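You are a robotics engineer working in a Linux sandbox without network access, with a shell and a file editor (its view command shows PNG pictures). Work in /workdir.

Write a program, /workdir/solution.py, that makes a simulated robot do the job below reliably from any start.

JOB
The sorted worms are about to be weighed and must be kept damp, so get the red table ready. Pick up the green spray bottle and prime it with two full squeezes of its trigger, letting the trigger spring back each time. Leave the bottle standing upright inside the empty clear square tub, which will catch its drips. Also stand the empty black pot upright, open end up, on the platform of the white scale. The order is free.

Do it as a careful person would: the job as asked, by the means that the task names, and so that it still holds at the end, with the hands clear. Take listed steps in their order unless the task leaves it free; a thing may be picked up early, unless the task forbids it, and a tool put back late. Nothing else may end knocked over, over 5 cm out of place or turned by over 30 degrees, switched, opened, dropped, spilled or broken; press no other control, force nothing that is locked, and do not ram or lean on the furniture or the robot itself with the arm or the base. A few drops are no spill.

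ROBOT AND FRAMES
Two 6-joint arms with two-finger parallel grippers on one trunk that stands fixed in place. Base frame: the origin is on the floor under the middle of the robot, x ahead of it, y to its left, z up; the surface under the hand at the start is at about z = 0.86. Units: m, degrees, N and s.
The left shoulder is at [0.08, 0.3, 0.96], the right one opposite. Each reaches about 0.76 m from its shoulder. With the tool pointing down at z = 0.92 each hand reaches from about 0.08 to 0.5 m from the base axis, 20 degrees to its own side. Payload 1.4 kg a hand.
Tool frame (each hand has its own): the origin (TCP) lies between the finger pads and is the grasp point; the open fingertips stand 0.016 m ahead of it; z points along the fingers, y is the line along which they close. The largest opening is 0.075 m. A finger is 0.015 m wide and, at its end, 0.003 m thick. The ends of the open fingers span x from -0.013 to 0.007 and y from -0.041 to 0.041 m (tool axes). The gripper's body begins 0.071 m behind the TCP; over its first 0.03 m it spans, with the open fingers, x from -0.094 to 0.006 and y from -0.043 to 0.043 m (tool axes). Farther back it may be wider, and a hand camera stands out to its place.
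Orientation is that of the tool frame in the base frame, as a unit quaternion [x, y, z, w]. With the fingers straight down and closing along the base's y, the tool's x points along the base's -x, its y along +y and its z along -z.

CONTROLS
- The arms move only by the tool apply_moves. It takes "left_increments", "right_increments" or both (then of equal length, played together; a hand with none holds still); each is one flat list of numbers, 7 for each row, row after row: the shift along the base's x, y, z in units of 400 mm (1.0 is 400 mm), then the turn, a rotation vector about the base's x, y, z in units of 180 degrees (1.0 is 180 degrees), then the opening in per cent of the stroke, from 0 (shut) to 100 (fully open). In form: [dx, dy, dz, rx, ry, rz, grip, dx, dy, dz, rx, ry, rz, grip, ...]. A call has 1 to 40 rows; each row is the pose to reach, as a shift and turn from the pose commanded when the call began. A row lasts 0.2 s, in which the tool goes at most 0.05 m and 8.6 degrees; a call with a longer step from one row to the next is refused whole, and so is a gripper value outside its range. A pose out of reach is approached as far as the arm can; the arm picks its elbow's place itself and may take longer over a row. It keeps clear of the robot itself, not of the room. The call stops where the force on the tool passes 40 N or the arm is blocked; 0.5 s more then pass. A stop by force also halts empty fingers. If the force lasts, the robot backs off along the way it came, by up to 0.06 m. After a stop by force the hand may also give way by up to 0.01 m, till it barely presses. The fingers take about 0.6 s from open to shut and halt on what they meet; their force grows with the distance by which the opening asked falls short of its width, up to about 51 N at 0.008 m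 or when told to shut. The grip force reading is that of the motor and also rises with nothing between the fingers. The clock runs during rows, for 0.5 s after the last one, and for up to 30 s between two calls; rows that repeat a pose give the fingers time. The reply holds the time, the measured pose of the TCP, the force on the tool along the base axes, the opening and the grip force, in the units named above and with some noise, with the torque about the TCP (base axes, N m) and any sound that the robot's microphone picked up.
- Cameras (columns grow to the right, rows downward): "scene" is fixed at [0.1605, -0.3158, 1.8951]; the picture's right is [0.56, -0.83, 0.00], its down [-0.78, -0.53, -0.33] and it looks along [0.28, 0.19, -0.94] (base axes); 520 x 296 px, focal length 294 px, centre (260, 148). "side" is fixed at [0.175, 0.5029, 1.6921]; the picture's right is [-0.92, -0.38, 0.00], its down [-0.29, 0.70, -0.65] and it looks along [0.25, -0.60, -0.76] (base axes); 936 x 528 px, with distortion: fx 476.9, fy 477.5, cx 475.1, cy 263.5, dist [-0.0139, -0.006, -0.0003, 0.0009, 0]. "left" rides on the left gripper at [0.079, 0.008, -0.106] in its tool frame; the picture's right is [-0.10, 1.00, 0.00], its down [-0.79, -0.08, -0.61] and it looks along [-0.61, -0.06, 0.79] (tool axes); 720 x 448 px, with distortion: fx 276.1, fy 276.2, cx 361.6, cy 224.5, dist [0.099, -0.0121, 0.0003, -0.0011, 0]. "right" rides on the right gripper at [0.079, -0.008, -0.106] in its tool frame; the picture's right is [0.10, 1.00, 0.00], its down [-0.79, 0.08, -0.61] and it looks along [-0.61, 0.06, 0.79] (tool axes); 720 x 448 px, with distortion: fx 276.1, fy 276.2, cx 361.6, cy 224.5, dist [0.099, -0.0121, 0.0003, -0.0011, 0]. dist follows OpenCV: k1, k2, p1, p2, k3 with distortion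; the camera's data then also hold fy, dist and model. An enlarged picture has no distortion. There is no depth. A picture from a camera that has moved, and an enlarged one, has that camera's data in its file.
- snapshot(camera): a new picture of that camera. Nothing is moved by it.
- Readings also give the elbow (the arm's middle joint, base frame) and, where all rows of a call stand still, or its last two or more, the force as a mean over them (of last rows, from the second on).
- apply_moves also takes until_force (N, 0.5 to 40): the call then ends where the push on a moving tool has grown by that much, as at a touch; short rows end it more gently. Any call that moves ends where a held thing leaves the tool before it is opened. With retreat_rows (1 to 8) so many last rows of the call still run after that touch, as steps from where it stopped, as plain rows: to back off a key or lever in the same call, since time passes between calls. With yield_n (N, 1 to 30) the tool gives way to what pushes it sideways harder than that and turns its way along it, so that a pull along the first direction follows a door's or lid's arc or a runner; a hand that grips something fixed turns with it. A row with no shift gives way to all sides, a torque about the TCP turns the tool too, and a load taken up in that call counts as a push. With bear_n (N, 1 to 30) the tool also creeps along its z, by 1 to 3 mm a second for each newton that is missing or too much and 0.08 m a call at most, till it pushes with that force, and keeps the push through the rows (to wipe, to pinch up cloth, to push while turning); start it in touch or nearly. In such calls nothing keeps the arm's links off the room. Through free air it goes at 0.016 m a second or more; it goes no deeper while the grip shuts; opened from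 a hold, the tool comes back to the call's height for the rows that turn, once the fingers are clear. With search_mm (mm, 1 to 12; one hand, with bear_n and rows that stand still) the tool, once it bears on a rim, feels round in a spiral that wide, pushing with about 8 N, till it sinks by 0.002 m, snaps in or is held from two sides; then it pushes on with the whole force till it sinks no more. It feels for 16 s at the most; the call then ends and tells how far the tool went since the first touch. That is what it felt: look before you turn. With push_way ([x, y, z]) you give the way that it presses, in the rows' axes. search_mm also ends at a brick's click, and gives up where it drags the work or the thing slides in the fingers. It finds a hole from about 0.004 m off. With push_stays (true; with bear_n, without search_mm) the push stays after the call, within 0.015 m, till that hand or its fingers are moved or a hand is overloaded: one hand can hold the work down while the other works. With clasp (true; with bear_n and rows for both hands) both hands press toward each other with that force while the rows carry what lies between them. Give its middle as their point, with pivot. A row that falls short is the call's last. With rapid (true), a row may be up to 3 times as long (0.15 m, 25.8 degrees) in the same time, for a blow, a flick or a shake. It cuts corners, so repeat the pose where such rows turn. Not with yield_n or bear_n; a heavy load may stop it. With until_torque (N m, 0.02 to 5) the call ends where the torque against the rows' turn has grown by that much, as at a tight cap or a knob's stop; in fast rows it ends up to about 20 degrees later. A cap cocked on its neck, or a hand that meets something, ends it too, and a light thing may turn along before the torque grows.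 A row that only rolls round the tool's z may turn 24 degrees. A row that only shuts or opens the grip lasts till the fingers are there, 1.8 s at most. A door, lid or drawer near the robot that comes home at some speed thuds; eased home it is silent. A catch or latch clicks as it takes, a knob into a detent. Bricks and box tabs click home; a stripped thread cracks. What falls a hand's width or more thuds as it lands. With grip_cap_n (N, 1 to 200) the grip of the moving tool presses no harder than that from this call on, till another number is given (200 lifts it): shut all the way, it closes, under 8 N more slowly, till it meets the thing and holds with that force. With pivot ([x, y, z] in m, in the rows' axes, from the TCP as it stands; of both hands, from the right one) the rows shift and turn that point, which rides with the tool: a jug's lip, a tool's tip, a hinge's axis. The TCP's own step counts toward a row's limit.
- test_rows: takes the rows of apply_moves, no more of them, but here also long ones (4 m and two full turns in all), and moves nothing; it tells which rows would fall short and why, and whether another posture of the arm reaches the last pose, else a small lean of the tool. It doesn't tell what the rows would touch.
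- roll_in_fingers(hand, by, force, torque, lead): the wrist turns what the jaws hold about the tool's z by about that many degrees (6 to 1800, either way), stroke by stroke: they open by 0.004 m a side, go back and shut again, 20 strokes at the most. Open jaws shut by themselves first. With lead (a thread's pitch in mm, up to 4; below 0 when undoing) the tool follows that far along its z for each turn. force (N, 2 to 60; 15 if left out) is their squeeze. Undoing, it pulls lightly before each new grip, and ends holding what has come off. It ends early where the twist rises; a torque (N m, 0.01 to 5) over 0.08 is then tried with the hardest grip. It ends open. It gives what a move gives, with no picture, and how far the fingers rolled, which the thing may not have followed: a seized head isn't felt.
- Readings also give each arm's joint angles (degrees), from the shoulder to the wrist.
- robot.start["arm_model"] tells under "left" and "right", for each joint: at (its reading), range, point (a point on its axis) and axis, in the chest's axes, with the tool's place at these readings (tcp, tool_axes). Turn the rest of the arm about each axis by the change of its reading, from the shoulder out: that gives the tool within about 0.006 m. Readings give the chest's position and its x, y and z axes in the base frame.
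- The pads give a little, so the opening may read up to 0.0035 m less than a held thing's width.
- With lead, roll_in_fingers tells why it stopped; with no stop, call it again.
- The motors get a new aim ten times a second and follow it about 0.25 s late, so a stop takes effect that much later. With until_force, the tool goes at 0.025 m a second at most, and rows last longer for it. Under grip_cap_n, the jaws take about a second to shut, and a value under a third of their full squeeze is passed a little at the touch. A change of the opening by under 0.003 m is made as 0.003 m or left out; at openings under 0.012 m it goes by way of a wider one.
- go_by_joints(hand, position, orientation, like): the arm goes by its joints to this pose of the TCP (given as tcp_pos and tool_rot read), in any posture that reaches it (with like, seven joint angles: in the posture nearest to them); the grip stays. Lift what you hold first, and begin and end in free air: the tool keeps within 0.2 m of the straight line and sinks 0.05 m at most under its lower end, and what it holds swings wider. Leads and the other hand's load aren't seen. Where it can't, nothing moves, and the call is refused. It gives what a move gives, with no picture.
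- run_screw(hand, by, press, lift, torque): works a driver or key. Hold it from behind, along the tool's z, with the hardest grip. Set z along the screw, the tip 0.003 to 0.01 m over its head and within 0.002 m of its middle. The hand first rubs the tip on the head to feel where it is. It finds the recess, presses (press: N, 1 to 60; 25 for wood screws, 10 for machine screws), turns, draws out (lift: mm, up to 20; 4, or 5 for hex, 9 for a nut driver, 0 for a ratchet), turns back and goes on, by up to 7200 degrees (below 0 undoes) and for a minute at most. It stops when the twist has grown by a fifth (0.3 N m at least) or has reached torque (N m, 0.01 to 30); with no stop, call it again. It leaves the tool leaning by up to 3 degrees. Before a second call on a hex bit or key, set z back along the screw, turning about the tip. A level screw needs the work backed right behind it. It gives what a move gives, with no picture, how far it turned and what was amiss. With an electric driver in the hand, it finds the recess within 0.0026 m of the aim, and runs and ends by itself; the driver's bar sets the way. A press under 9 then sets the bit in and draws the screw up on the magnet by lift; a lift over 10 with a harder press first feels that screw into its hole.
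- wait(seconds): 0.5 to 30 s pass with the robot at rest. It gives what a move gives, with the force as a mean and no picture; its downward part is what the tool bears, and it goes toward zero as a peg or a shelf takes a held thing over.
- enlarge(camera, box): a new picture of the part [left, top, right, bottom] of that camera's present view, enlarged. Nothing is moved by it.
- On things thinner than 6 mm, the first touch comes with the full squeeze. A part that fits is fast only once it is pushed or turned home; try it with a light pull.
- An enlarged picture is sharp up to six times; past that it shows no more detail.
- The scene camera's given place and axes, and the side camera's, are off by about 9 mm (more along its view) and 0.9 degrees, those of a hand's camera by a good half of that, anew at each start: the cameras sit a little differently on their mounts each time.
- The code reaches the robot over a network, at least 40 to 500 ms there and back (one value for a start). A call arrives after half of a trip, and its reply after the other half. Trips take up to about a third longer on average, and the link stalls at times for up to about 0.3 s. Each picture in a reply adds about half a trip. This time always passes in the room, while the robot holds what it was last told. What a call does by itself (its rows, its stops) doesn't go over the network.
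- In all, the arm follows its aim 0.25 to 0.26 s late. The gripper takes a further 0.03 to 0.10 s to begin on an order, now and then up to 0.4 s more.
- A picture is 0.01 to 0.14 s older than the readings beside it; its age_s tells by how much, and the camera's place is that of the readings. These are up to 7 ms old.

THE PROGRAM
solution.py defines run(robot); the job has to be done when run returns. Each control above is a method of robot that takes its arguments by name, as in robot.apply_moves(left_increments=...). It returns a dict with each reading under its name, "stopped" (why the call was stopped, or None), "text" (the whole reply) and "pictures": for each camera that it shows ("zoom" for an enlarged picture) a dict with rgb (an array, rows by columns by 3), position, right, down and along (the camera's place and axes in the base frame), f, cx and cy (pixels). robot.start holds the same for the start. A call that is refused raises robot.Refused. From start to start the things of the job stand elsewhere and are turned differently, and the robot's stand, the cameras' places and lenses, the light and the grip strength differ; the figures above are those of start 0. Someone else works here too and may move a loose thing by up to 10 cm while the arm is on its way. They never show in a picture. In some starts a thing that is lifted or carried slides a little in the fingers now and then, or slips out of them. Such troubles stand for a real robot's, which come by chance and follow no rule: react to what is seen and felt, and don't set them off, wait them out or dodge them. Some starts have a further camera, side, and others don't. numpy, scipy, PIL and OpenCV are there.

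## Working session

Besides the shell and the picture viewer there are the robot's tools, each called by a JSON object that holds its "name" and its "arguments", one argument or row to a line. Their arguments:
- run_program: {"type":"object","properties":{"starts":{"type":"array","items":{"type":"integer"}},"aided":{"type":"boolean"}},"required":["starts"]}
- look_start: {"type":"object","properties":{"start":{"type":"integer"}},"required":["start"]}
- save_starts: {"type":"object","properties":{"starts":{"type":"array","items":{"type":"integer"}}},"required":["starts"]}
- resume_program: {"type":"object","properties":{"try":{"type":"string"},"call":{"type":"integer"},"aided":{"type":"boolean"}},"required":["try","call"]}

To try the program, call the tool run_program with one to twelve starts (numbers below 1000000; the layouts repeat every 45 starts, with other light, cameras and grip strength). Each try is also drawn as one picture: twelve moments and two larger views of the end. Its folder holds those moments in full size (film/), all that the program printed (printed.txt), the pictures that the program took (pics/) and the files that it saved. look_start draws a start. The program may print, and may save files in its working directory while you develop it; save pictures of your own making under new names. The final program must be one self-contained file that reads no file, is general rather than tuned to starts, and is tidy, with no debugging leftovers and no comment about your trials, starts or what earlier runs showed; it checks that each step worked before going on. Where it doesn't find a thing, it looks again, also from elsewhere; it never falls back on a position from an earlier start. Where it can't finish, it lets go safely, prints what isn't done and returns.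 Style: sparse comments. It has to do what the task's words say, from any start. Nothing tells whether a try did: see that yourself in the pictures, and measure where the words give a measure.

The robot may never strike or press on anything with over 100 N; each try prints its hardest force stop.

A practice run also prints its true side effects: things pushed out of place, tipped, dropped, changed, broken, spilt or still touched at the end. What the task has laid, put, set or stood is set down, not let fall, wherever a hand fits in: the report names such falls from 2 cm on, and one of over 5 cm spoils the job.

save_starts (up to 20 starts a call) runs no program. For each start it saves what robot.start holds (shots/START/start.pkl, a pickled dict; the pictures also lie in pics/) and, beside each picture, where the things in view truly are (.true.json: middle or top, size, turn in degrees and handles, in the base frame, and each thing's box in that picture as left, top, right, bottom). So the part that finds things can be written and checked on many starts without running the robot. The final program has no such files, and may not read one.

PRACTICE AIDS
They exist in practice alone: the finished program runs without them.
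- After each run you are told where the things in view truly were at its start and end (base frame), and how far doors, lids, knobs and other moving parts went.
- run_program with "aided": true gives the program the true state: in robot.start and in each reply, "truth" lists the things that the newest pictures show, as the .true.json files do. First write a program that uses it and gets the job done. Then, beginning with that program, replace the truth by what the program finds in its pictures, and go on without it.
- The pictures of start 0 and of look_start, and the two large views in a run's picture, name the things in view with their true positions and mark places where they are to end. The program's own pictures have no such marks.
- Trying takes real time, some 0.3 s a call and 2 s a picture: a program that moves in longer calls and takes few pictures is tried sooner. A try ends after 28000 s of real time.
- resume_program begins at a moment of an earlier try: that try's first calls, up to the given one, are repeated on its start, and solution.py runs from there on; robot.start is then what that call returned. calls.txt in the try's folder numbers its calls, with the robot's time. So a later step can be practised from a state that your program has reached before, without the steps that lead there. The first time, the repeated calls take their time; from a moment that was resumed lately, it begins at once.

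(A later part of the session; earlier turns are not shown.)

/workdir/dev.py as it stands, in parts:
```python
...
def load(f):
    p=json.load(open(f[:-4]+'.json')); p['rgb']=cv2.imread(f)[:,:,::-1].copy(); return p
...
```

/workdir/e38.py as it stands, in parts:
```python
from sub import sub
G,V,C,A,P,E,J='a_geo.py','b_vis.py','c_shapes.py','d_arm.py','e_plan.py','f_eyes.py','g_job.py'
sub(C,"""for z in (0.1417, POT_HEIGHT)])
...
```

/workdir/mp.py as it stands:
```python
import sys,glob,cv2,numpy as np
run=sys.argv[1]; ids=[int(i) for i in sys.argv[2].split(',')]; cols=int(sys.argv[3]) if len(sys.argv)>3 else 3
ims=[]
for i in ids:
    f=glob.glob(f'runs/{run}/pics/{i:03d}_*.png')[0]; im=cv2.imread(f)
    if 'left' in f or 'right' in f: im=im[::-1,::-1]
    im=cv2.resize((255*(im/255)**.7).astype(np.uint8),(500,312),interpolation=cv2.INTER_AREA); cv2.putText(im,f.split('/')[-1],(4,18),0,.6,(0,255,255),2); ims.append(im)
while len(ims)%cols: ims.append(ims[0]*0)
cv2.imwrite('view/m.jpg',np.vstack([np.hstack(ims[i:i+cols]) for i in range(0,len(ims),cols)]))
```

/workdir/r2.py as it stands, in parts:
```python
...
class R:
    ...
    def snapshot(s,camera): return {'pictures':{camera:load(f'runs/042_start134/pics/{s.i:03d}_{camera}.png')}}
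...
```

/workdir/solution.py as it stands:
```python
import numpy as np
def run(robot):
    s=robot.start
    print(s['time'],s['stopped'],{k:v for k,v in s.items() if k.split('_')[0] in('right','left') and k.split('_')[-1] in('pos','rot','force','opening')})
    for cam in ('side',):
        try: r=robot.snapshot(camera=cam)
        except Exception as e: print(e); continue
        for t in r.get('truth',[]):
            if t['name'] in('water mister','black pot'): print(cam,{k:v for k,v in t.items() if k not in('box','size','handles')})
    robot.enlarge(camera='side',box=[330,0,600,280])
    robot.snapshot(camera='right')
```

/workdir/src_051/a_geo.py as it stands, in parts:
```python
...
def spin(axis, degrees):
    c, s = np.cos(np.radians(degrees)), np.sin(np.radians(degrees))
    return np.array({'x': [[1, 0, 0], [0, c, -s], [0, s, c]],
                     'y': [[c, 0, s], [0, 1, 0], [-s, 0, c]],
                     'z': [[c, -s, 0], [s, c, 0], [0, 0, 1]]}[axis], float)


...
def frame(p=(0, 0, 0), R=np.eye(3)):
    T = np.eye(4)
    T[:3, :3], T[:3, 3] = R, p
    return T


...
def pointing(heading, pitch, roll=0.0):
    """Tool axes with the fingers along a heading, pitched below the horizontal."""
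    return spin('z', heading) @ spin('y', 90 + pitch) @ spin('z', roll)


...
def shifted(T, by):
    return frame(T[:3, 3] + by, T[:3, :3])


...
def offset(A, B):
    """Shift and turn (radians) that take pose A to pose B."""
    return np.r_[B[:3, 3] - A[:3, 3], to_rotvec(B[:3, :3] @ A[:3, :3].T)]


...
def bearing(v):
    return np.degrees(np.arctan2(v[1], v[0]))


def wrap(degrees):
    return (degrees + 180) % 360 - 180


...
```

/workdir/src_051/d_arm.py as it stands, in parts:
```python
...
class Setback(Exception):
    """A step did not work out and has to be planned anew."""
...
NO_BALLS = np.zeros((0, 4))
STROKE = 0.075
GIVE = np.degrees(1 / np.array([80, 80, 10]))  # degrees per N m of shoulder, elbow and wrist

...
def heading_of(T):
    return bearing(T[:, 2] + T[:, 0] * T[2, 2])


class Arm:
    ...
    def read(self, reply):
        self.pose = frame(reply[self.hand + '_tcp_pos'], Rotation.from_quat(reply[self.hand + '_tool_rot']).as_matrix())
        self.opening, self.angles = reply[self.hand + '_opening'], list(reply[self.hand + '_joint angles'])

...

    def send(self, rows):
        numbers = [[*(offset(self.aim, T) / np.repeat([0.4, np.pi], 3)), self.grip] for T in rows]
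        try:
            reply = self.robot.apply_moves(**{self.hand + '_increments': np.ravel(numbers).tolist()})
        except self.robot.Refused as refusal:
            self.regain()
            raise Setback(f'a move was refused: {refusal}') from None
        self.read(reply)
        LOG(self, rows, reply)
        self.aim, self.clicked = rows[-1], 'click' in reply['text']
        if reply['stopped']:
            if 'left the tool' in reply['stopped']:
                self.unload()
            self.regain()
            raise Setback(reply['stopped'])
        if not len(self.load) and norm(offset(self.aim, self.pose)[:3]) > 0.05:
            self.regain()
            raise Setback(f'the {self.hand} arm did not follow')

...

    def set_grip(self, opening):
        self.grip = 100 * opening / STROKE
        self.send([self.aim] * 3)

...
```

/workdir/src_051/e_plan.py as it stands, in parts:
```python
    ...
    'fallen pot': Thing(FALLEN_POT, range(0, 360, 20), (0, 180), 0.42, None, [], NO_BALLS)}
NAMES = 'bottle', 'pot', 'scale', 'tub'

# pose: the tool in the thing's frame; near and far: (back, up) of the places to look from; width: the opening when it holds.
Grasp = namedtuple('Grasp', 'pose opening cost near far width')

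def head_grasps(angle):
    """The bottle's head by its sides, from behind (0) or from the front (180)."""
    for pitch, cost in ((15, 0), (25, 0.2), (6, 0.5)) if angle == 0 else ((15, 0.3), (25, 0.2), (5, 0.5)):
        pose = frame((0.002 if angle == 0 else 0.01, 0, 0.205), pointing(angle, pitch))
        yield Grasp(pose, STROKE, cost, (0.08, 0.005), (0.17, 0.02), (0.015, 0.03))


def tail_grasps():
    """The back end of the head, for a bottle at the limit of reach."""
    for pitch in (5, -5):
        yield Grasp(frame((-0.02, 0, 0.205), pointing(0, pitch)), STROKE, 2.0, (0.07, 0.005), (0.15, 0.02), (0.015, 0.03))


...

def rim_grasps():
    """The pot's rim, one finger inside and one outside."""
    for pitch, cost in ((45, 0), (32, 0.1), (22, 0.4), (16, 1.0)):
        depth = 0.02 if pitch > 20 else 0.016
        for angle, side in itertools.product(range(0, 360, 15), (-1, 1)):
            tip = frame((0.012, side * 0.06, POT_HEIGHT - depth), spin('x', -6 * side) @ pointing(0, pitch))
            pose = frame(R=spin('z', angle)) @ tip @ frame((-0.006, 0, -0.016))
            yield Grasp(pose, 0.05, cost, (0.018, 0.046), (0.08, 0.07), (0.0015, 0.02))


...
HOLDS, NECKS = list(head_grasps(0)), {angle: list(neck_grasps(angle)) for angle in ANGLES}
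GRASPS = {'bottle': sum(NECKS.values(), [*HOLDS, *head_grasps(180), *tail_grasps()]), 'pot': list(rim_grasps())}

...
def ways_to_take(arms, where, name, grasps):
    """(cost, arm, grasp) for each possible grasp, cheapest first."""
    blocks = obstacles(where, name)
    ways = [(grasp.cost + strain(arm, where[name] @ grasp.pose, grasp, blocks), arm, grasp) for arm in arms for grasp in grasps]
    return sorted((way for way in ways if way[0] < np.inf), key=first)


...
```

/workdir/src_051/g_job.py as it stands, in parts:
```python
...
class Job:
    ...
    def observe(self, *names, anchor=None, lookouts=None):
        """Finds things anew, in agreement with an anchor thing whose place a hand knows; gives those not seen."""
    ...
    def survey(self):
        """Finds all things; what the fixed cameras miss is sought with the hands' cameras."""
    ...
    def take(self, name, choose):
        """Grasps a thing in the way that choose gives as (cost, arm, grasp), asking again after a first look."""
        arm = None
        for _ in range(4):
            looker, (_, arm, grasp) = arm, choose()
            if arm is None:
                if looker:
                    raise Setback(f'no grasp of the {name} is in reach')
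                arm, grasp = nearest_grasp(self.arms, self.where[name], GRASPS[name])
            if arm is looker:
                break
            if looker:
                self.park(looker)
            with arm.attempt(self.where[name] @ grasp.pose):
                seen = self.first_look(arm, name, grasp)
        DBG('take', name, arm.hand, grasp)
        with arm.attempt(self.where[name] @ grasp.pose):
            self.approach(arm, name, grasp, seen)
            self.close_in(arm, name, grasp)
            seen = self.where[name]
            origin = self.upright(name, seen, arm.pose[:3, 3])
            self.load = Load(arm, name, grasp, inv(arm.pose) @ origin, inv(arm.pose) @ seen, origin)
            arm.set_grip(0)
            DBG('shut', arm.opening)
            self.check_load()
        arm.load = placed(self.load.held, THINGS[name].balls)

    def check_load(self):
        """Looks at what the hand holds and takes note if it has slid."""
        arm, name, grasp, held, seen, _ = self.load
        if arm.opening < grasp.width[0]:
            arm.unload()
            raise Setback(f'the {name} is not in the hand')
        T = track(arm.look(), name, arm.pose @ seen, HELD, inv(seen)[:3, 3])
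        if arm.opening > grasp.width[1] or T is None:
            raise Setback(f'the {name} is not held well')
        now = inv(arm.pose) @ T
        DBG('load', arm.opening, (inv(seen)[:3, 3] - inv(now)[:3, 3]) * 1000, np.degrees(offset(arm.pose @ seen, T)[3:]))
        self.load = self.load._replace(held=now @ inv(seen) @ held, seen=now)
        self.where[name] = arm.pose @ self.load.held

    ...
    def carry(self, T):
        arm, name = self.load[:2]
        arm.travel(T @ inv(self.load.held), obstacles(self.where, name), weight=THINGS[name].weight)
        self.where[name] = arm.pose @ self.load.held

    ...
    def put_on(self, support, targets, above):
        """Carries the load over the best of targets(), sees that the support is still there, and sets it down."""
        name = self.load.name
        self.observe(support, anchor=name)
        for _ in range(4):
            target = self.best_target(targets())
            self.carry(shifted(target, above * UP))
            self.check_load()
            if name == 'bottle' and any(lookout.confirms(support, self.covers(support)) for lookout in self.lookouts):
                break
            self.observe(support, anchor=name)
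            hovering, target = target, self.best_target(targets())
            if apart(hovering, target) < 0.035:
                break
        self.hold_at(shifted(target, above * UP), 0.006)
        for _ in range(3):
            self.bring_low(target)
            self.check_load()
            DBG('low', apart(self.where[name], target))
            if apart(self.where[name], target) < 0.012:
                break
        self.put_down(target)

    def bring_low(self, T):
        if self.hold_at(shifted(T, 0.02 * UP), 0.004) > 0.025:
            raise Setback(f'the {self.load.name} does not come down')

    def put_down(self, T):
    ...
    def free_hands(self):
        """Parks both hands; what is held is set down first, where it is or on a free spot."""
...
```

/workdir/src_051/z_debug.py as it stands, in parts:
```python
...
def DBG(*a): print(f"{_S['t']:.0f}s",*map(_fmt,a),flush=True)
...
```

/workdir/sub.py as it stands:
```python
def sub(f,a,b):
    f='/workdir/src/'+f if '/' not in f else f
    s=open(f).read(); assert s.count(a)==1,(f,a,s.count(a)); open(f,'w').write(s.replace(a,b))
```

```bash
cd /workdir
cat > probe1.py <<'EOF'
import numpy as np
def run(robot):
    def show(tag,r):
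        s=robot.snapshot(camera='side')
        t=[t for t in s['truth'] if t['name']=='water mister']
        print(tag,r['stopped'],r['right_tcp_pos'],r['right_opening'],[(x['centre'],x['tilt'],x['foot_top_z']) for x in t])
    for k in range(6):
        r=robot.apply_moves(right_increments=sum([[0,0,-0.004*(i+1)/0.4,0,0,0,0] for i in range(3)],[]))
        show('down',r)
    r=robot.apply_moves(right_increments=[0,0,0,0,0,0,100]*4)
    show('open',r)
    show('wait',robot.wait(seconds=1))
EOF
cp probe1.py solution.py
```

```text
(no output)
```

{"name": "resume_program", "arguments": {
  "try": "052_start183",
  "call": 164,
  "aided": true
}}

```text
start 183: the program ran to its end; ended at 325 s after 16 calls; force stops 0; side effects: mister is still touched; picture: runs/060_start183/film.png
truly, at the start (base frame, m): water mister middle [0.744, -0.107, 0.972], turned 8.0 degrees; water mister trigger middle [0.713, -0.111, 1.04], turned to -0.0 degrees (shut 0.0, open 20.0); weigh tub top [0.462, -0.33, 0.864], turned -96.0 degrees; black pot middle [0.383, 0.167, 0.936], turned 9.0 degrees; scale platform top [0.652, 0.076, 0.889], turned 98.0 degrees; clear weighing tub middle [0.462, -0.33, 0.899], turned -96.0 degrees
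truly, at the end (base frame, m): water mister middle [0.524, -0.329, 0.977], turned -106.0 degrees; water mister trigger middle [0.538, -0.301, 1.045], turned to -0.0 degrees (shut 0.0, open 20.0); weigh tub top [0.464, -0.335, 0.864], turned -96.0 degrees; black pot middle [0.383, 0.167, 0.936], turned 9.0 degrees; scale platform top [0.652, 0.076, 0.889], turned 98.0 degrees; clear weighing tub middle [0.464, -0.335, 0.899], turned -96.0 degrees
truly, parts that move: water mister trigger turns from 0 (shut) to 20 (open) degrees: -0 at the start, -0 to -0 on the way, -0 at the end; small lamp turns from -30 (shut) to 30 (open) degrees: 0 at the start, 0 to 0 on the way, 0 at the end
down None [0.4708, -0.3206, 1.1024] 0.0234 [([0.485, -0.321, 0.982], 12, [0.861, 1.104])]
down None [0.4733, -0.3172, 1.101] 0.0234 [([0.486, -0.319, 0.982], 11, [0.861, 1.102])]
down stopped in row 3 (right hand): the held thing left the tool; the commanded pose is now the measured one [0.4822, -0.3187, 1.1038] 0.0 [([0.516, -0.326, 0.976], 0, [0.864, 1.089])]
down None [0.4826, -0.3185, 1.0893] 0.0 [([0.516, -0.326, 0.976], 0, [0.864, 1.089])]
down None [0.4827, -0.3196, 1.0768] 0.0 [([0.516, -0.326, 0.976], 0, [0.864, 1.089])]
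down None [0.4823, -0.3194, 1.0656] 0.0 [([0.516, -0.326, 0.976], 0, [0.864, 1.089])]
open None [0.4817, -0.3185, 1.0653] 0.0749 [([0.525, -0.329, 0.977], 5, [0.863, 1.092])]
wait None [0.4817, -0.3185, 1.0653] 0.0749 [([0.524, -0.329, 0.977], 5, [0.863, 1.092])]
```

```bash
cd /workdir && cat > o3.py <<'EOF'
import sys,glob,cv2,numpy as np
run=sys.argv[1]; ids=[int(i) for i in sys.argv[2].split(',')]
ims=[]
for i in ids:
    f=glob.glob(f'runs/{run}/pics/{i:03d}_*.png')[0]; im=cv2.imread(f)[::-1,::-1][60:448,250:450]
    im=(255*(im/255)**.6).astype(np.uint8).copy(); cv2.putText(im,str(i),(4,18),0,.6,(0,255,255),2); ims.append(im)
cv2.imwrite('view/m.jpg',np.hstack(ims))
EOF
python3 o3.py 052_start183 134,137,144,146,177,183,190
```

```text
(no output)
```

View /workdir/view/m.jpg

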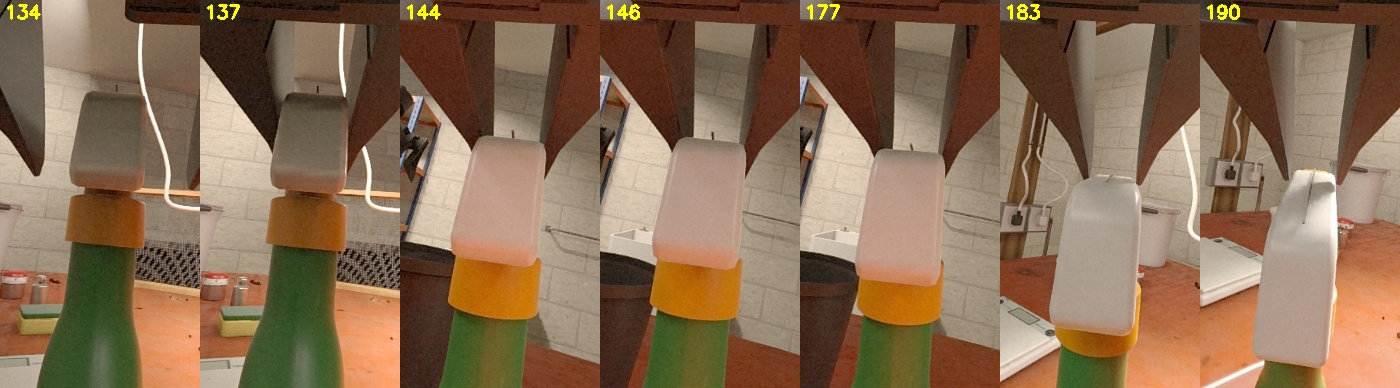

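```bash
cd /workdir
cat > o4.py <<'EOF'
import glob,re,numpy as np,collections
rows=[]
for f in sorted(glob.glob('runs/0[345]*/log.txt')):
    if f.split('/')[1][:3]<'033': continue
    cur=None;n=0
    for l in open(f):
        m=re.match(r'\s+#(\d+) track',l)
        if m: n=int(m[1])
        m=re.match(r'(\d+)s take (\w+) (\w+) z([\d.]+) a(-?\d+) p(-?\d+)',l)
        if m: cur=dict(run=f.split('/')[1],name=m[2],z=m[4],a=int(m[5]),p=int(m[6]),loads=[],op=[],n=[],end=''); rows.append(cur)
        m=re.match(r'(\d+)s load ([\d.]+) \[(.*?)\] \[(.*?)\]',l)
        if m and cur: cur['loads'].append(-np.array(m[3].split(),float)); cur['op'].append(float(m[2])); cur['n'].append(n)
        if cur and 'STOPPED' in l and 'left the tool' in l: cur['end']+='SLIP%d '%len(cur['loads'])
by=collections.defaultdict(list)
for r in rows:
    if r['name']=='pot' and len(r['op'])>1: by[r['p']].append(r['op'][:2])
for p,v in sorted(by.items()): print(p,(np.percentile(v,[10,50,90],axis=0).T*1000).round(1).tolist())
mx=[]
for r in rows:
    if r['name']=='bottle' and r['z'].startswith('0.2') and len(r['loads'])>1:
        c=np.cumsum(r['loads'],0); mx.append(c[:,2].max())
        if c[:,2].max()>5 or c[:,0].min()<-8: print(r['run'],r['a'],r['p'],' '.join('#%d(%.0f,%.0f)'%(n,x[0],x[2]) for n,x in zip(r['n'],c)),r['end'])
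print(len(mx),np.percentile(mx,[50,75,90]))
EOF
python3 o4.py
```

```text
16 [[8.2, 9.2, 10.9], [6.4, 7.6, 8.7]]
22 [[8.5, 9.2, 10.7], [6.3, 8.6, 9.0]]
32 [[6.6, 7.7, 8.8], [5.8, 6.8, 8.3]]
45 [[6.5, 6.9, 8.3], [5.9, 6.3, 7.7]]
033_start44 0 15 #85(0,-1) #90(0,8) 
033_start77 0 15 #15(-0,1) #22(0,1) #23(0,1) #28(0,1) #33(0,7) 
034_start55 0 15 #39(0,0) #43(1,1) #44(1,1) #50(-0,-1) #53(-2,5) 
035_start33 0 15 #34(0,1) #41(0,1) #42(-1,0) #48(-1,0) #53(-0,5) 
036_start1 0 15 #40(2,-1) #47(2,-0) #48(2,-1) #55(2,-1) #60(2,10) 
038_start122 0 15 #15(1,1) #22(1,-1) #23(5,18) #28(3,20) #33(-2,21) 
038_start124 0 6 #57(-1,1) #64(-4,18) #65(-10,22) #71(-13,21) #76(-15,20) 
041_start110 0 6 #14(-3,0) #21(-4,-1) #22(-4,0) #27(-4,-1) #32(-3,6) 
043_start127 0 15 #87(-0,-3) #94(-1,-3) #95(0,-3) #99(-1,-3) #104(0,8) 
043_start137 0 6 #58(-0,0) #65(-1,0) #66(-1,0) #71(-1,4) #76(-1,8) 
047_start139 0 15 #36(1,1) #43(2,2) #44(2,1) #49(2,1) #54(0,11) #56(2,11) 
047_start143 0 6 #37(0,0) #45(0,1) #46(0,1) #52(0,2) #57(0,6) #59(1,6) 
047_start147 0 15 #14(-2,-1) #21(-0,-1) #22(-0,-1) #28(1,-2) #33(-2,6) #35(-3,6) 
048_start134 0 15 #37(0,-0) #44(1,1) #45(0,0) #50(0,0) #55(4,3) #57(2,11) 
051_start127 0 6 #59(-0,0) #66(0,3) #71(-1,1) #76(-2,1) #78(-2,7) 
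051_start175 0 6 #41(0,0) #48(-0,4) #49(-0,4) #55(-0,4) #60(0,8) #62(0,7) 
051_start37 0 15 #78(1,0) #85(2,6) #91(1,7) #96(3,6) #98(2,7) 
051_start82 0 15 #77(0,-0) #84(-0,0) #89(-0,0) #94(-2,6) #96(-2,7) 
053_start183 0 25 #57(1,1) #64(8,16) #65(8,16) #71(9,16) #76(8,17) #79(8,17) 
135 [1.5  3.05 6.5 ]
```

```bash
cd /workdir && cat > probe2.py <<'EOF'
import numpy as np
from scipy.spatial.transform import Rotation as Ro
def run(robot):
    def show(tag,r):
        s=robot.snapshot(camera='side')
        t=[t for t in s['truth'] if t['name']=='black pot']
        print(tag,r['stopped'],r['left_tcp_pos'],r['left_opening'],[(x['centre'],x['tilt']) for x in t])
    s=robot.start
    d=np.array([0.5949,0.196,1.06])-s['left_tcp_pos']
    w=(Ro.from_quat([0.171,0.773,0.075,0.606])*Ro.from_quat(s['left_tool_rot']).inv()).as_rotvec()
    print(d,np.degrees(w))
    for k in range(3):
        r=robot.apply_moves(left_increments=sum([[*(d*(i+1)/12/0.4),*(w*(i+1)/12/np.pi),0] for i in range(4)],[]))
        show('go',r)
        robot.snapshot(camera='left')
        if r['stopped']: break
EOF
cp probe2.py solution.py
```

```text
(no output)
```

{"name": "resume_program", "arguments": {
  "try": "052_start178",
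  "call": 206,
  "aided": true
}}

```text
start 178: the program ran to its end; ended at 312 s after 6 calls; force stops 0; side effects: none; picture: runs/061_start178/film.png
truly, at the start (base frame, m): water mister middle [0.71, -0.11, 0.972], turned -92.0 degrees; water mister trigger middle [0.711, -0.079, 1.04], turned to -0.0 degrees (shut 0.0, open 20.0); weigh tub top [0.504, -0.191, 0.864], turned -31.0 degrees; black pot middle [0.485, 0.377, 0.936], turned 115.0 degrees; scale platform top [0.757, 0.077, 0.889], turned 100.0 degrees; clear weighing tub middle [0.504, -0.191, 0.899], turned -31.0 degrees
truly, at the end (base frame, m): water mister middle [0.522, -0.19, 0.976], turned -130.0 degrees; water mister trigger middle [0.542, -0.166, 1.044], turned to -0.0 degrees (shut 0.0, open 20.0); weigh tub top [0.505, -0.19, 0.864], turned -31.0 degrees; black pot middle [0.586, 0.219, 0.937], turned 90.0 degrees; scale platform top [0.757, 0.077, 0.889], turned 100.0 degrees; scale middle [0.78, 0.081, 0.875], turned 100.0 degrees; tare key middle [0.834, 0.173, 0.882], slid to -0.0 (shut 0.0, open 0.002); scale power key middle [0.862, 0.013, 0.882], slid to -0.0 (shut 0.0, open 0.002)
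truly, parts that move: water mister trigger turns from 0 (shut) to 20 (open) degrees: -0 at the start, -0 to -0 on the way, -0 at the end; tare key slides from 0 (shut) to 2 (open) mm: -0 at the start, -0 to -0 on the way, -0 at the end; scale power key slides from 0 (shut) to 2 (open) mm: -0 at the start, -0 to -0 on the way, -0 at the end
[ 0.0925 -0.1214  0.0263] [ 11.56118302  -1.27541448 -23.88005174]
go None [0.5308, 0.2785, 1.0473] 0.0065 [([0.537, 0.32, 0.965], 19)]
go stopped in row 4 (left hand): the held thing left the tool; the commanded pose is now the measured one [0.5636, 0.2393, 1.0668] 0.0 [([0.585, 0.22, 0.937], 0)]
```

```bash
cd /workdir && cat > probe3.tpl <<'EOF'
import numpy as np
from scipy.spatial.transform import Rotation as Ro
DZ,DU,ROLL,CAP=%s
def run(robot):
    def show(tag,r):
        s=robot.snapshot(camera='left')
        t=[t for t in s['truth'] if t['name']=='black pot']
        print(tag,r['time'],(r['stopped'] or '')[-70:-42],r['left_tcp_pos'],r['left_opening'],r['left_grasp_force'],[(x['centre'],x['tilt']) for x in t])
        return r['stopped']
    def go(d,w,n,g,**k):
        return robot.apply_moves(left_increments=sum([[*(np.array(d)*(i+1)/n/0.4),*(np.array(w)*(i+1)/n/np.pi),g] for i in range(n)],[]),**k)
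    s=robot.start
    R=Ro.from_quat(s['left_tool_rot']).as_matrix(); u=R[:,2]*[1,1,0]; u/=np.linalg.norm(u)
    if DZ or DU or ROLL: show('adj',go(u*DU+[0,0,DZ],u*np.radians(ROLL),5,66.7))
    show('shut',go([0,0,0],[0,0,0],3,0,grip_cap_n=CAP))
    if show('lift',go([0,0,.055],[0,0,0],8,0)): return
    for k in range(4):
        if show('go',go([.02,-.02*(-1)**k,0],[0,0,0],8,0)): break
EOF
python3 -c "open('solution.py','w').write(open('probe3.tpl').read()%'0,0,0,200')"
```

```text
(no output)
```

{"name": "resume_program", "arguments": {
  "try": "052_start178",
  "call": 198,
  "aided": true
}}

```text
start 178: the program ran to its end; ended at 315 s after 12 calls; force stops 0; side effects: black pot is still touched; picture: runs/062_start178/film.png
truly, at the start (base frame, m): water mister middle [0.71, -0.11, 0.972], turned -92.0 degrees; water mister trigger middle [0.711, -0.079, 1.04], turned to -0.0 degrees (shut 0.0, open 20.0); weigh tub top [0.504, -0.191, 0.864], turned -31.0 degrees; black pot middle [0.485, 0.377, 0.936], turned 115.0 degrees; scale platform top [0.757, 0.077, 0.889], turned 100.0 degrees; clear weighing tub middle [0.504, -0.191, 0.899], turned -31.0 degrees
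truly, at the end (base frame, m): water mister middle [0.522, -0.19, 0.976], turned -130.0 degrees; water mister trigger middle [0.542, -0.166, 1.044], turned to -0.0 degrees (shut 0.0, open 20.0); weigh tub top [0.505, -0.19, 0.864], turned -31.0 degrees; black pot middle [0.579, 0.355, 0.948], turned 113.0 degrees; scale platform top [0.757, 0.077, 0.889], turned 100.0 degrees; tare key middle [0.834, 0.173, 0.882], slid to -0.0 (shut 0.0, open 0.002); scale middle [0.78, 0.081, 0.875], turned 100.0 degrees; small lamp plug middle [0.95, 0.496, 1.017], turned 0.0 degrees; small lamp lead middle [0.943, 0.477, 1.16]; scale power key middle [0.862, 0.013, 0.882], slid to -0.0 (shut 0.0, open 0.002)
truly, parts that move: water mister trigger turns from 0 (shut) to 20 (open) degrees: -0 at the start, -0 to 20 on the way, -0 at the end; scale power key slides from 0 (shut) to 2 (open) mm: -0 at the start, -0 to -0 on the way, -0 at the end; tare key slides from 0 (shut) to 2 (open) mm: -0 at the start, -0 to -0 on the way, -0 at the end; small lamp turns from -30 (shut) to 30 (open) degrees: 0 at the start, 0 to 0 on the way, 0 at the end
shut 303.6  [0.5032, 0.3175, 1.0046] 0.009 58.0 [([0.484, 0.375, 0.938], 2)]
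lift 305.9  [0.5001, 0.3166, 1.0396] 0.0065 57.8 [([0.497, 0.355, 0.955], 19)]
go 308.1  [0.5185, 0.299, 1.0466] 0.0065 58.1 [([0.517, 0.338, 0.962], 19)]
go 310.4  [0.5366, 0.3169, 1.0451] 0.0065 57.8 [([0.534, 0.352, 0.96], 20)]
go 312.7  [0.558, 0.2986, 1.0474] 0.0065 58.4 [([0.556, 0.337, 0.963], 20)]
go 315.0  [0.5783, 0.3173, 1.0468] 0.0065 0.4 [([0.579, 0.355, 0.949], 19)]
```

```bash
cd /workdir
python3 -c "open('solution.py','w').write(open('probe3.tpl').read()%'-0.007,0.010,12,15')"
```

```text
(no output)
```

{"name": "resume_program", "arguments": {
  "try": "052_start178",
  "call": 198,
  "aided": true
}}

```text
start 178: the program ran to its end; ended at 319 s after 14 calls; force stops 0; side effects: black pot is still touched; picture: runs/063_start178/film.png
truly, at the start (base frame, m): water mister middle [0.71, -0.11, 0.972], turned -92.0 degrees; water mister trigger middle [0.711, -0.079, 1.04], turned to -0.0 degrees (shut 0.0, open 20.0); weigh tub top [0.504, -0.191, 0.864], turned -31.0 degrees; black pot middle [0.485, 0.377, 0.936], turned 115.0 degrees; scale platform top [0.757, 0.077, 0.889], turned 100.0 degrees; clear weighing tub middle [0.504, -0.191, 0.899], turned -31.0 degrees
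truly, at the end (base frame, m): water mister middle [0.522, -0.19, 0.976], turned -130.0 degrees; water mister trigger middle [0.542, -0.166, 1.044], turned to -0.0 degrees (shut 0.0, open 20.0); weigh tub top [0.505, -0.19, 0.864], turned -31.0 degrees; black pot middle [0.561, 0.362, 0.975], turned 118.0 degrees; scale platform top [0.757, 0.077, 0.889], turned 100.0 degrees; tare key middle [0.834, 0.173, 0.882], slid to -0.0 (shut 0.0, open 0.002); scale middle [0.78, 0.081, 0.875], turned 100.0 degrees; small lamp plug middle [0.95, 0.496, 1.017], turned 0.0 degrees; small lamp lead middle [0.943, 0.477, 1.16]; scale power key middle [0.862, 0.013, 0.882], slid to -0.0 (shut 0.0, open 0.002)
truly, parts that move: water mister trigger turns from 0 (shut) to 20 (open) degrees: -0 at the start, -0 to -0 on the way, -0 at the end; tare key slides from 0 (shut) to 2 (open) mm: -0 at the start, -0 to -0 on the way, -0 at the end; scale power key slides from 0 (shut) to 2 (open) mm: -0 at the start, -0 to -0 on the way, -0 at the end
adj 303.6  [0.51, 0.3209, 0.9914] 0.0496 0.0 [([0.485, 0.377, 0.936], 0)]
shut 307.3  [0.5125, 0.3221, 0.9979] 0.0139 15.1 [([0.484, 0.373, 0.937], 1)]
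lift 309.5  [0.5101, 0.3222, 1.0347] 0.0127 15.3 [([0.482, 0.37, 0.971], 3)]
go 311.8  [0.5287, 0.3011, 1.0416] 0.0127 15.6 [([0.502, 0.349, 0.977], 4)]
go 314.1  [0.5474, 0.3197, 1.0393] 0.0127 15.0 [([0.52, 0.365, 0.974], 4)]
go 316.4  [0.5689, 0.3009, 1.0417] 0.0124 13.6 [([0.542, 0.347, 0.975], 6)]
go 318.7  [0.5885, 0.3189, 1.0425] 0.0124 13.9 [([0.561, 0.362, 0.975], 6)]
```

```bash
cd /workdir
ls runs/052_start177/pics | grep -v json | grep -E "left|side|scene" | sed -n 38,75p | tr '\n' ' '
```

```text
218_left.png 219_scene.png 221_side.png 224_left.png 225_scene.png 227_side.png 233_left.png 243_scene.png 248_side.png 254_left.png 255_scene.png 257_side.png 260_scene.png 265_side.png 271_left.png 272_scene.png 274_side.png 277_scene.png 282_side.png 288_left.png 289_scene.png 291_side.png 294_scene.png 299_side.png 305_left.png 306_scene.png 308_side.png 311_scene.png 316_side.png 322_left.png 323_scene.png 325_side.png 328_scene.png 333_side.png 339_left.png 340_scene.png 342_side.png 345_scene.png 
```

```bash
cd /workdir && python3 mp.py 052_start177 218,224,226,228,233,248 3
```

```text
(no output)
```

View /workdir/view/m.jpg

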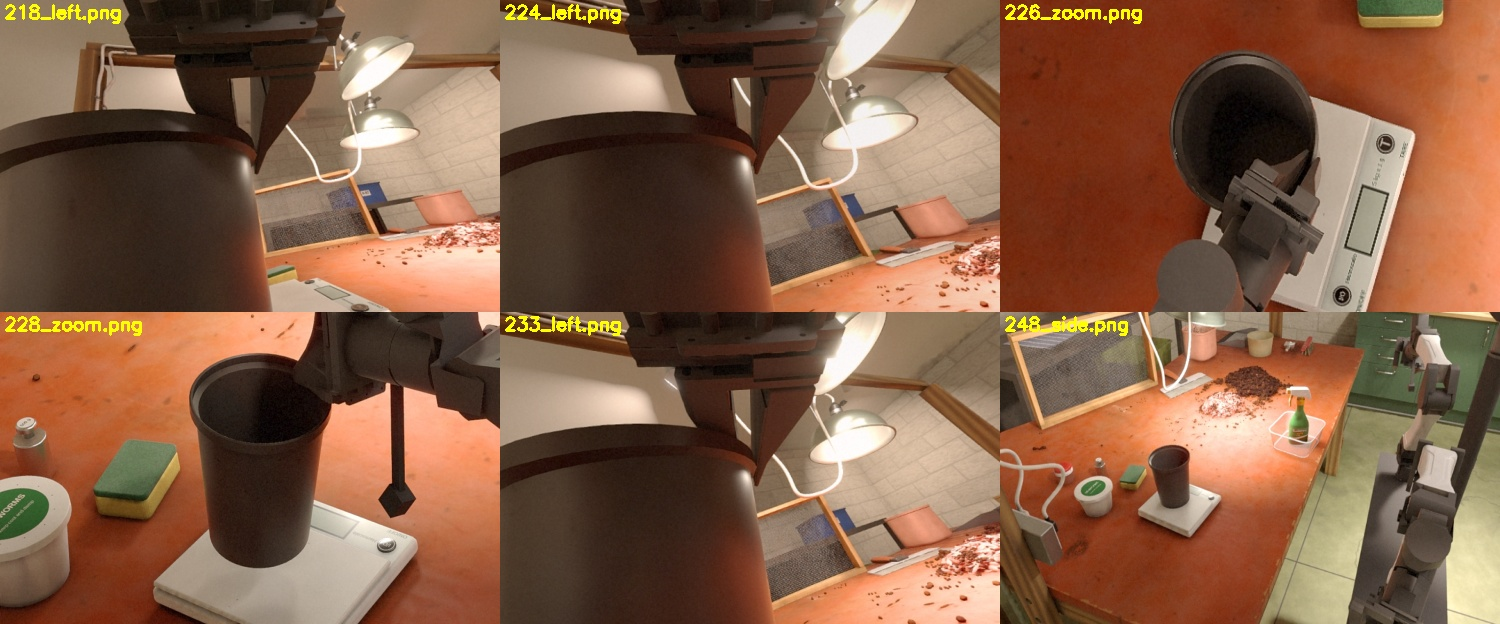

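```bash
cd /workdir && awk '$1>=178 && $1<=215 {printf "%s %s %s | ", $1,$2,substr($4,1,5)}' runs/052_start177/calls.txt; python3 -c "
import json
for n in ('218_left','224_left','233_left'): d=json.load(open('runs/052_start177/pics/%s.json'%n)); print(n,{k:v for k,v in d.items() if k in('position','time','along','right')})"; cat > probe1.py <<'EOF'
def run(robot):
    s=robot.start
    print(s['time'],s['stopped'],{k:v for k,v in s.items() if k.split('_')[0] in('left',) and k.split('_')[-1] in('pos','rot','force','opening','angles')})
    r=robot.snapshot(camera='side')
    print([(x['centre'],x['tilt'],x['foot_top_z']) for x in r['truth'] if x['name']=='black pot'])
EOF
cp probe1.py solution.py
```

```text
178 346.0 apply | 179 346.5 snaps | 180 348.5 apply | 181 350.9 apply | 182 352.2 apply | 183 352.7 snaps | 184 355.0 apply | 185 356.3 apply | 186 357.7 apply | 187 358.2 snaps | 188 360.7 apply | 189 361.2 snaps | 190 364.7 apply | 191 365.2 snaps | 192 366.3 snaps | 193 367.0 enlar | 194 368.0 snaps | 195 368.7 enlar | 196 374.2 apply | 197 374.8 snaps | 198 376.1 snaps | 199 376.8 enlar | 200 377.7 snaps | 201 378.4 enlar | 202 380.9 apply | 203 382.2 apply | 204 384.0 apply | 205 385.4 apply | 206 385.9 snaps | 207 389.1 apply | 208 390.9 apply | 209 392.7 apply | 210 394.4 apply | 211 396.2 apply | 212 398.0 apply | 213 400.4 apply | 214 407.6 apply | 215 408.1 snaps | 218_left {'position': [0.3967, 0.2704, 0.9865], 'right': [0.1777, 0.9715, 0.1569], 'along': [0.9074, -0.2234, 0.3561]}
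224_left {'position': [0.6266, 0.1647, 1.0212], 'right': [0.2969, 0.9232, 0.2438], 'along': [0.8245, -0.3766, 0.4223]}
233_left {'position': [0.628, 0.1632, 0.9957], 'right': [0.3125, 0.9057, 0.2865], 'along': [0.7891, -0.4154, 0.4525]}
```

{"name": "resume_program", "arguments": {
  "try": "052_start177",
  "call": 206,
  "aided": true
}}

```text
start 177: the program ran to its end; ended at 387 s after 1 calls; force stops 0; side effects: black pot is still touched; picture: runs/064_start177/film.png
truly, at the start (base frame, m): water mister middle [0.668, -0.107, 0.972], turned -67.0 degrees; water mister trigger middle [0.656, -0.079, 1.04], turned to -0.0 degrees (shut 0.0, open 20.0); weigh tub top [0.5, -0.358, 0.864], turned -9.0 degrees; black pot middle [0.525, 0.303, 0.936], turned -59.0 degrees; scale platform top [0.765, 0.174, 0.889], turned -6.0 degrees; clear weighing tub middle [0.5, -0.358, 0.899], turned -9.0 degrees; scale power key middle [0.675, 0.091, 0.882], slid to -0.0 (shut 0.0, open 0.002)
truly, at the end (base frame, m): water mister middle [0.505, -0.363, 0.976], turned -152.0 degrees; water mister trigger middle [0.532, -0.349, 1.044], turned to -0.0 degrees (shut 0.0, open 20.0); weigh tub top [0.501, -0.358, 0.864], turned -9.0 degrees; black pot middle [0.762, 0.171, 0.996], turned -67.0 degrees; scale power key middle [0.675, 0.091, 0.882], slid to -0.0 (shut 0.0, open 0.002); scale middle [0.763, 0.151, 0.875], turned -6.0 degrees; sponge middle [1.0, 0.09, 0.876]; bait cup lid middle [1.03, 0.25, 0.933], turned -90.0 degrees; bait cup middle [1.03, 0.25, 0.897], turned -90.0 degrees; small lamp lead middle [0.943, 0.477, 1.16]; 500 g check weight middle [1.13, 0.11, 0.894], turned -90.0 degrees; small lamp plug middle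 [0.95, 0.496, 1.017], turned 0.0 degrees
truly, parts that move: water mister trigger turns from 0 (shut) to 20 (open) degrees: -0 at the start, -0 to 20 on the way, -0 at the end; scale power key slides from 0 (shut) to 2 (open) mm: -0 at the start, -0 to -0 on the way, -0 at the end; tare key slides from 0 (shut) to 2 (open) mm: -0 at the start, -0 to -0 on the way, -0 at the end; small lamp turns from -30 (shut) to 30 (open) degrees: 0 at the start, 0 to 0 on the way, 0 at the end; small lamp knob turns from 0 (shut) to 90 (open) degrees: 90 at the start, 90 to 90 on the way, 90 at the end
385.9 None {'left_tcp_pos': [0.7335, 0.1095, 1.0546], 'left_tool_rot': [0.182, 0.739, -0.028, 0.648], 'left_ft_force': [5.8, -1.6, 1.0], 'left_opening': 0.0085, 'left_grasp_force': 54.7}
[([0.762, 0.171, 0.996], 12, [0.904, 1.087])]
```

{"name": "resume_program", "arguments": {
  "try": "052_start177",
  "call": 211,
  "aided": true
}}

```text
start 177: the program ran to its end; ended at 397 s after 1 calls; force stops 0; side effects: black pot is still touched; picture: runs/065_start177/film.png
truly, at the start (base frame, m): water mister middle [0.668, -0.107, 0.972], turned -67.0 degrees; water mister trigger middle [0.656, -0.079, 1.04], turned to -0.0 degrees (shut 0.0, open 20.0); weigh tub top [0.5, -0.358, 0.864], turned -9.0 degrees; black pot middle [0.525, 0.303, 0.936], turned -59.0 degrees; scale platform top [0.765, 0.174, 0.889], turned -6.0 degrees; clear weighing tub middle [0.5, -0.358, 0.899], turned -9.0 degrees; scale power key middle [0.675, 0.091, 0.882], slid to -0.0 (shut 0.0, open 0.002)
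truly, at the end (base frame, m): water mister middle [0.505, -0.363, 0.976], turned -152.0 degrees; water mister trigger middle [0.532, -0.349, 1.044], turned to -0.0 degrees (shut 0.0, open 20.0); weigh tub top [0.501, -0.358, 0.864], turned -9.0 degrees; black pot middle [0.768, 0.167, 0.977], turned -69.0 degrees; scale platform top [0.765, 0.174, 0.889], turned -6.0 degrees; scale middle [0.763, 0.151, 0.875], turned -6.0 degrees; sponge middle [1.0, 0.09, 0.876]; bait cup lid middle [1.03, 0.25, 0.933], turned -90.0 degrees; bait cup middle [1.03, 0.25, 0.897], turned -90.0 degrees; 500 g check weight middle [1.13, 0.11, 0.894], turned -90.0 degrees; small lamp plug middle [0.95, 0.496, 1.017], turned 0.0 degrees; small lamp lead middle [0.943, 0.477, 1.16]
truly, parts that move: water mister trigger turns from 0 (shut) to 20 (open) degrees: -0 at the start, -0 to -0 on the way, -0 at the end; scale power key slides from 0 (shut) to 2 (open) mm: -0 at the start, -0 to -0 on the way, -0 at the end
396.2 None {'left_tcp_pos': [0.7324, 0.1057, 1.032], 'left_tool_rot': [0.197, 0.711, -0.03, 0.674], 'left_ft_force': [2.6, -0.5, -0.3], 'left_opening': 0.0085, 'left_grasp_force': 55.0}
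[([0.768, 0.167, 0.977], 17, [0.881, 1.074])]
```

```bash
cd /workdir
python3 - <<'EOF'
from sub import sub
sub('d_arm.py','''    def send(self, rows):''','''    def send(self, rows, **options):''')
sub('d_arm.py','''np.ravel(numbers).tolist()})''','''np.ravel(numbers).tolist()}, **options)''')
sub('d_arm.py','''    def set_grip(self, opening):
        self.grip = 100 * opening / STROKE
        self.send([self.aim] * 3)''','''    def set_grip(self, opening, force=FULL_GRIP):
        self.grip = 100 * opening / STROKE
        self.send([self.aim] * 3, grip_cap_n=force)''')
sub('d_arm.py','''STROKE = 0.075
''','''STROKE, FULL_GRIP = 0.075, 200
''')
sub('e_plan.py','''NAMES = 'bottle', 'pot', 'scale', 'tub'
''','''NAMES = 'bottle', 'pot', 'scale', 'tub'
GRIP = {'bottle': FULL_GRIP, 'pot': 20}
LEEWAY = {'bottle': 0.011, 'pot': 0.009}  # how far a thing may slide down in the fingers
''')
sub('g_job.py','''            arm.set_grip(0)
            DBG('shut', arm.opening)''','''            arm.set_grip(0, GRIP[name])
            DBG('shut', arm.opening)''')
sub('g_job.py','''    def check_load(self):
        """Looks at what the hand holds and takes note if it has slid."""''','''    def check_load(self):
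        """Sees that the hold is still good for carrying; if not, the thing is set down and taken anew."""
        self.track_load()
        DBG('slid', (inv(self.load.seen)[:3, 3] - self.load.grasp.pose[:3, 3]) * 1000)
        if inv(self.load.seen)[2, 3] > self.load.grasp.pose[2, 3] + LEEWAY[self.load.name]:
            raise Setback(f'the {self.load.name} has slid in the fingers')

    def track_load(self):
        """Looks at what the hand holds and takes note of how it sits."""''')
sub('g_job.py','''            self.carry(shifted(target, above * UP))
            self.check_load()''','''            self.carry(shifted(target, above * UP))
            self.track_load()''')
sub('g_job.py','''            self.bring_low(target)
            self.check_load()''','''            self.bring_low(target)
            self.track_load()''')
sub('e_plan.py','''def rim_grasps():
    """The pot's rim, one finger inside and one outside."""
    for pitch, cost in ((45, 0), (32, 0.1), (22, 0.4), (16, 1.0)):
        depth = 0.02 if pitch > 20 else 0.016
        for angle, side in itertools.product(range(0, 360, 15), (-1, 1)):
            tip = frame((0.012, side * 0.06, POT_HEIGHT - depth), spin('x', -6 * side) @ pointing(0, pitch))
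            pose = frame(R=spin('z', angle)) @ tip @ frame((-0.006, 0, -0.016))
            yield Grasp(pose, 0.05, cost, (0.018, 0.046), (0.08, 0.07), (0.0015, 0.02))
''','''def rim_grasps(pitch, ahead, depth, roll, cost):
    """The pot's rim, one finger inside; the hand is rolled so that the outer one backs the wall under the lip."""
    for angle, side in itertools.product(range(0, 360, 15), (-1, 1)):
        tip = frame((ahead, side * 0.053, POT_HEIGHT - depth), spin('x', -roll * side) @ pointing(0, pitch))
        pose = frame(R=spin('z', angle)) @ tip @ frame((-0.006, 0, -0.016))
        yield Grasp(pose, 0.05, cost, (0.022, depth + 0.03), (0.09, depth + 0.05), (0.0015, 0.026))
''')
sub('e_plan.py','''GRASPS = {'bottle': sum(NECKS.values(), [*HOLDS, *head_grasps(180), *tail_grasps()]), 'pot': list(rim_grasps())}''','''RIMS = (45, 0.014, 0.036, 16, 0), (32, 0.02, 0.031, 18, 0.1), (22, 0.024, 0.026, 20, 0.4), (16, 0.024, 0.022, 20, 1.0)
GRASPS = {'bottle': sum(NECKS.values(), [*HOLDS, *head_grasps(180), *tail_grasps()]),
          'pot': [grasp for rim in RIMS for grasp in rim_grasps(*rim)]}''')
EOF
cat > x_pot.py <<'EOF'
CANDS=[(45,.014,.036,16),(45,.014,.036,6),(32,.02,.031,18),(32,.02,.031,8),(22,.024,.026,20),(22,.024,.026,10),(16,.024,.022,20),(16,.024,.022,10)]
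_out=[]
def _run(robot):
    job=Job(robot); job.free_hands(); job.survey()
    def truth(arm):
        r=robot.snapshot(camera=arm.hand)
        t=[t for t in r['truth'] if t['name']=='black pot']
        return (np.array(t[0]['centre']),t[0]['tilt']) if t else (np.zeros(3),-1)
    for c in CANDS:
        grasps=list(rim_grasps(*c,0))
        try:
            def choose():
                w=ways_to_take([job.left],job.where,'pot',grasps)
                w=[x for x in w if abs(wrap(heading_of(job.where['pot']@x[2].pose)-bearing(job.where['pot'][:3,3]-job.left.base)))<25]
                return w[0] if w else (0,None,None)
            job.take('pot',choose); arm=job.load.arm; g=job.load.grasp
            o0=arm.opening; c0,t0=truth(arm); p0=arm.pose; s0=inv(job.load.seen)[:3,3]-g.pose[:3,3]; seen0=job.load.seen
            job.carry(shifted(job.where['pot'],0.04*UP)); job.track_load()
            c1,t1=truth(arm); s1=inv(job.load.seen)[:3,3]-g.pose[:3,3]
            rel=(c1-c0-(arm.pose[:3,3]-p0[:3,3]))@spin('z',heading_of(p0))*1000
            side=np.sign((inv(p0)@job.load.origin)[1,3]+.03*0)
            _out.append(f"{c[0]},{c[2]*1000:.0f},{c[3]} open {o0*1000:.1f}>{arm.opening*1000:.1f} tilt {t0}>{t1} rel {rel.round()} seen dz {s0[2]*1000:.0f}>{s1[2]*1000:.0f} turn {np.degrees(norm(offset(seen0,job.load.seen)[3:])):.0f}")
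            job.put_down(job.load.origin)
        except Setback as e:
            _out.append(f'{c} {e}')
            job.free_hands()
        job.observe('pot')
_run2=run
def run(robot):
    _run2(robot); print('\n'.join(_out))
EOF
python3 build.py x_pot.py
```

```text
(no output)
```

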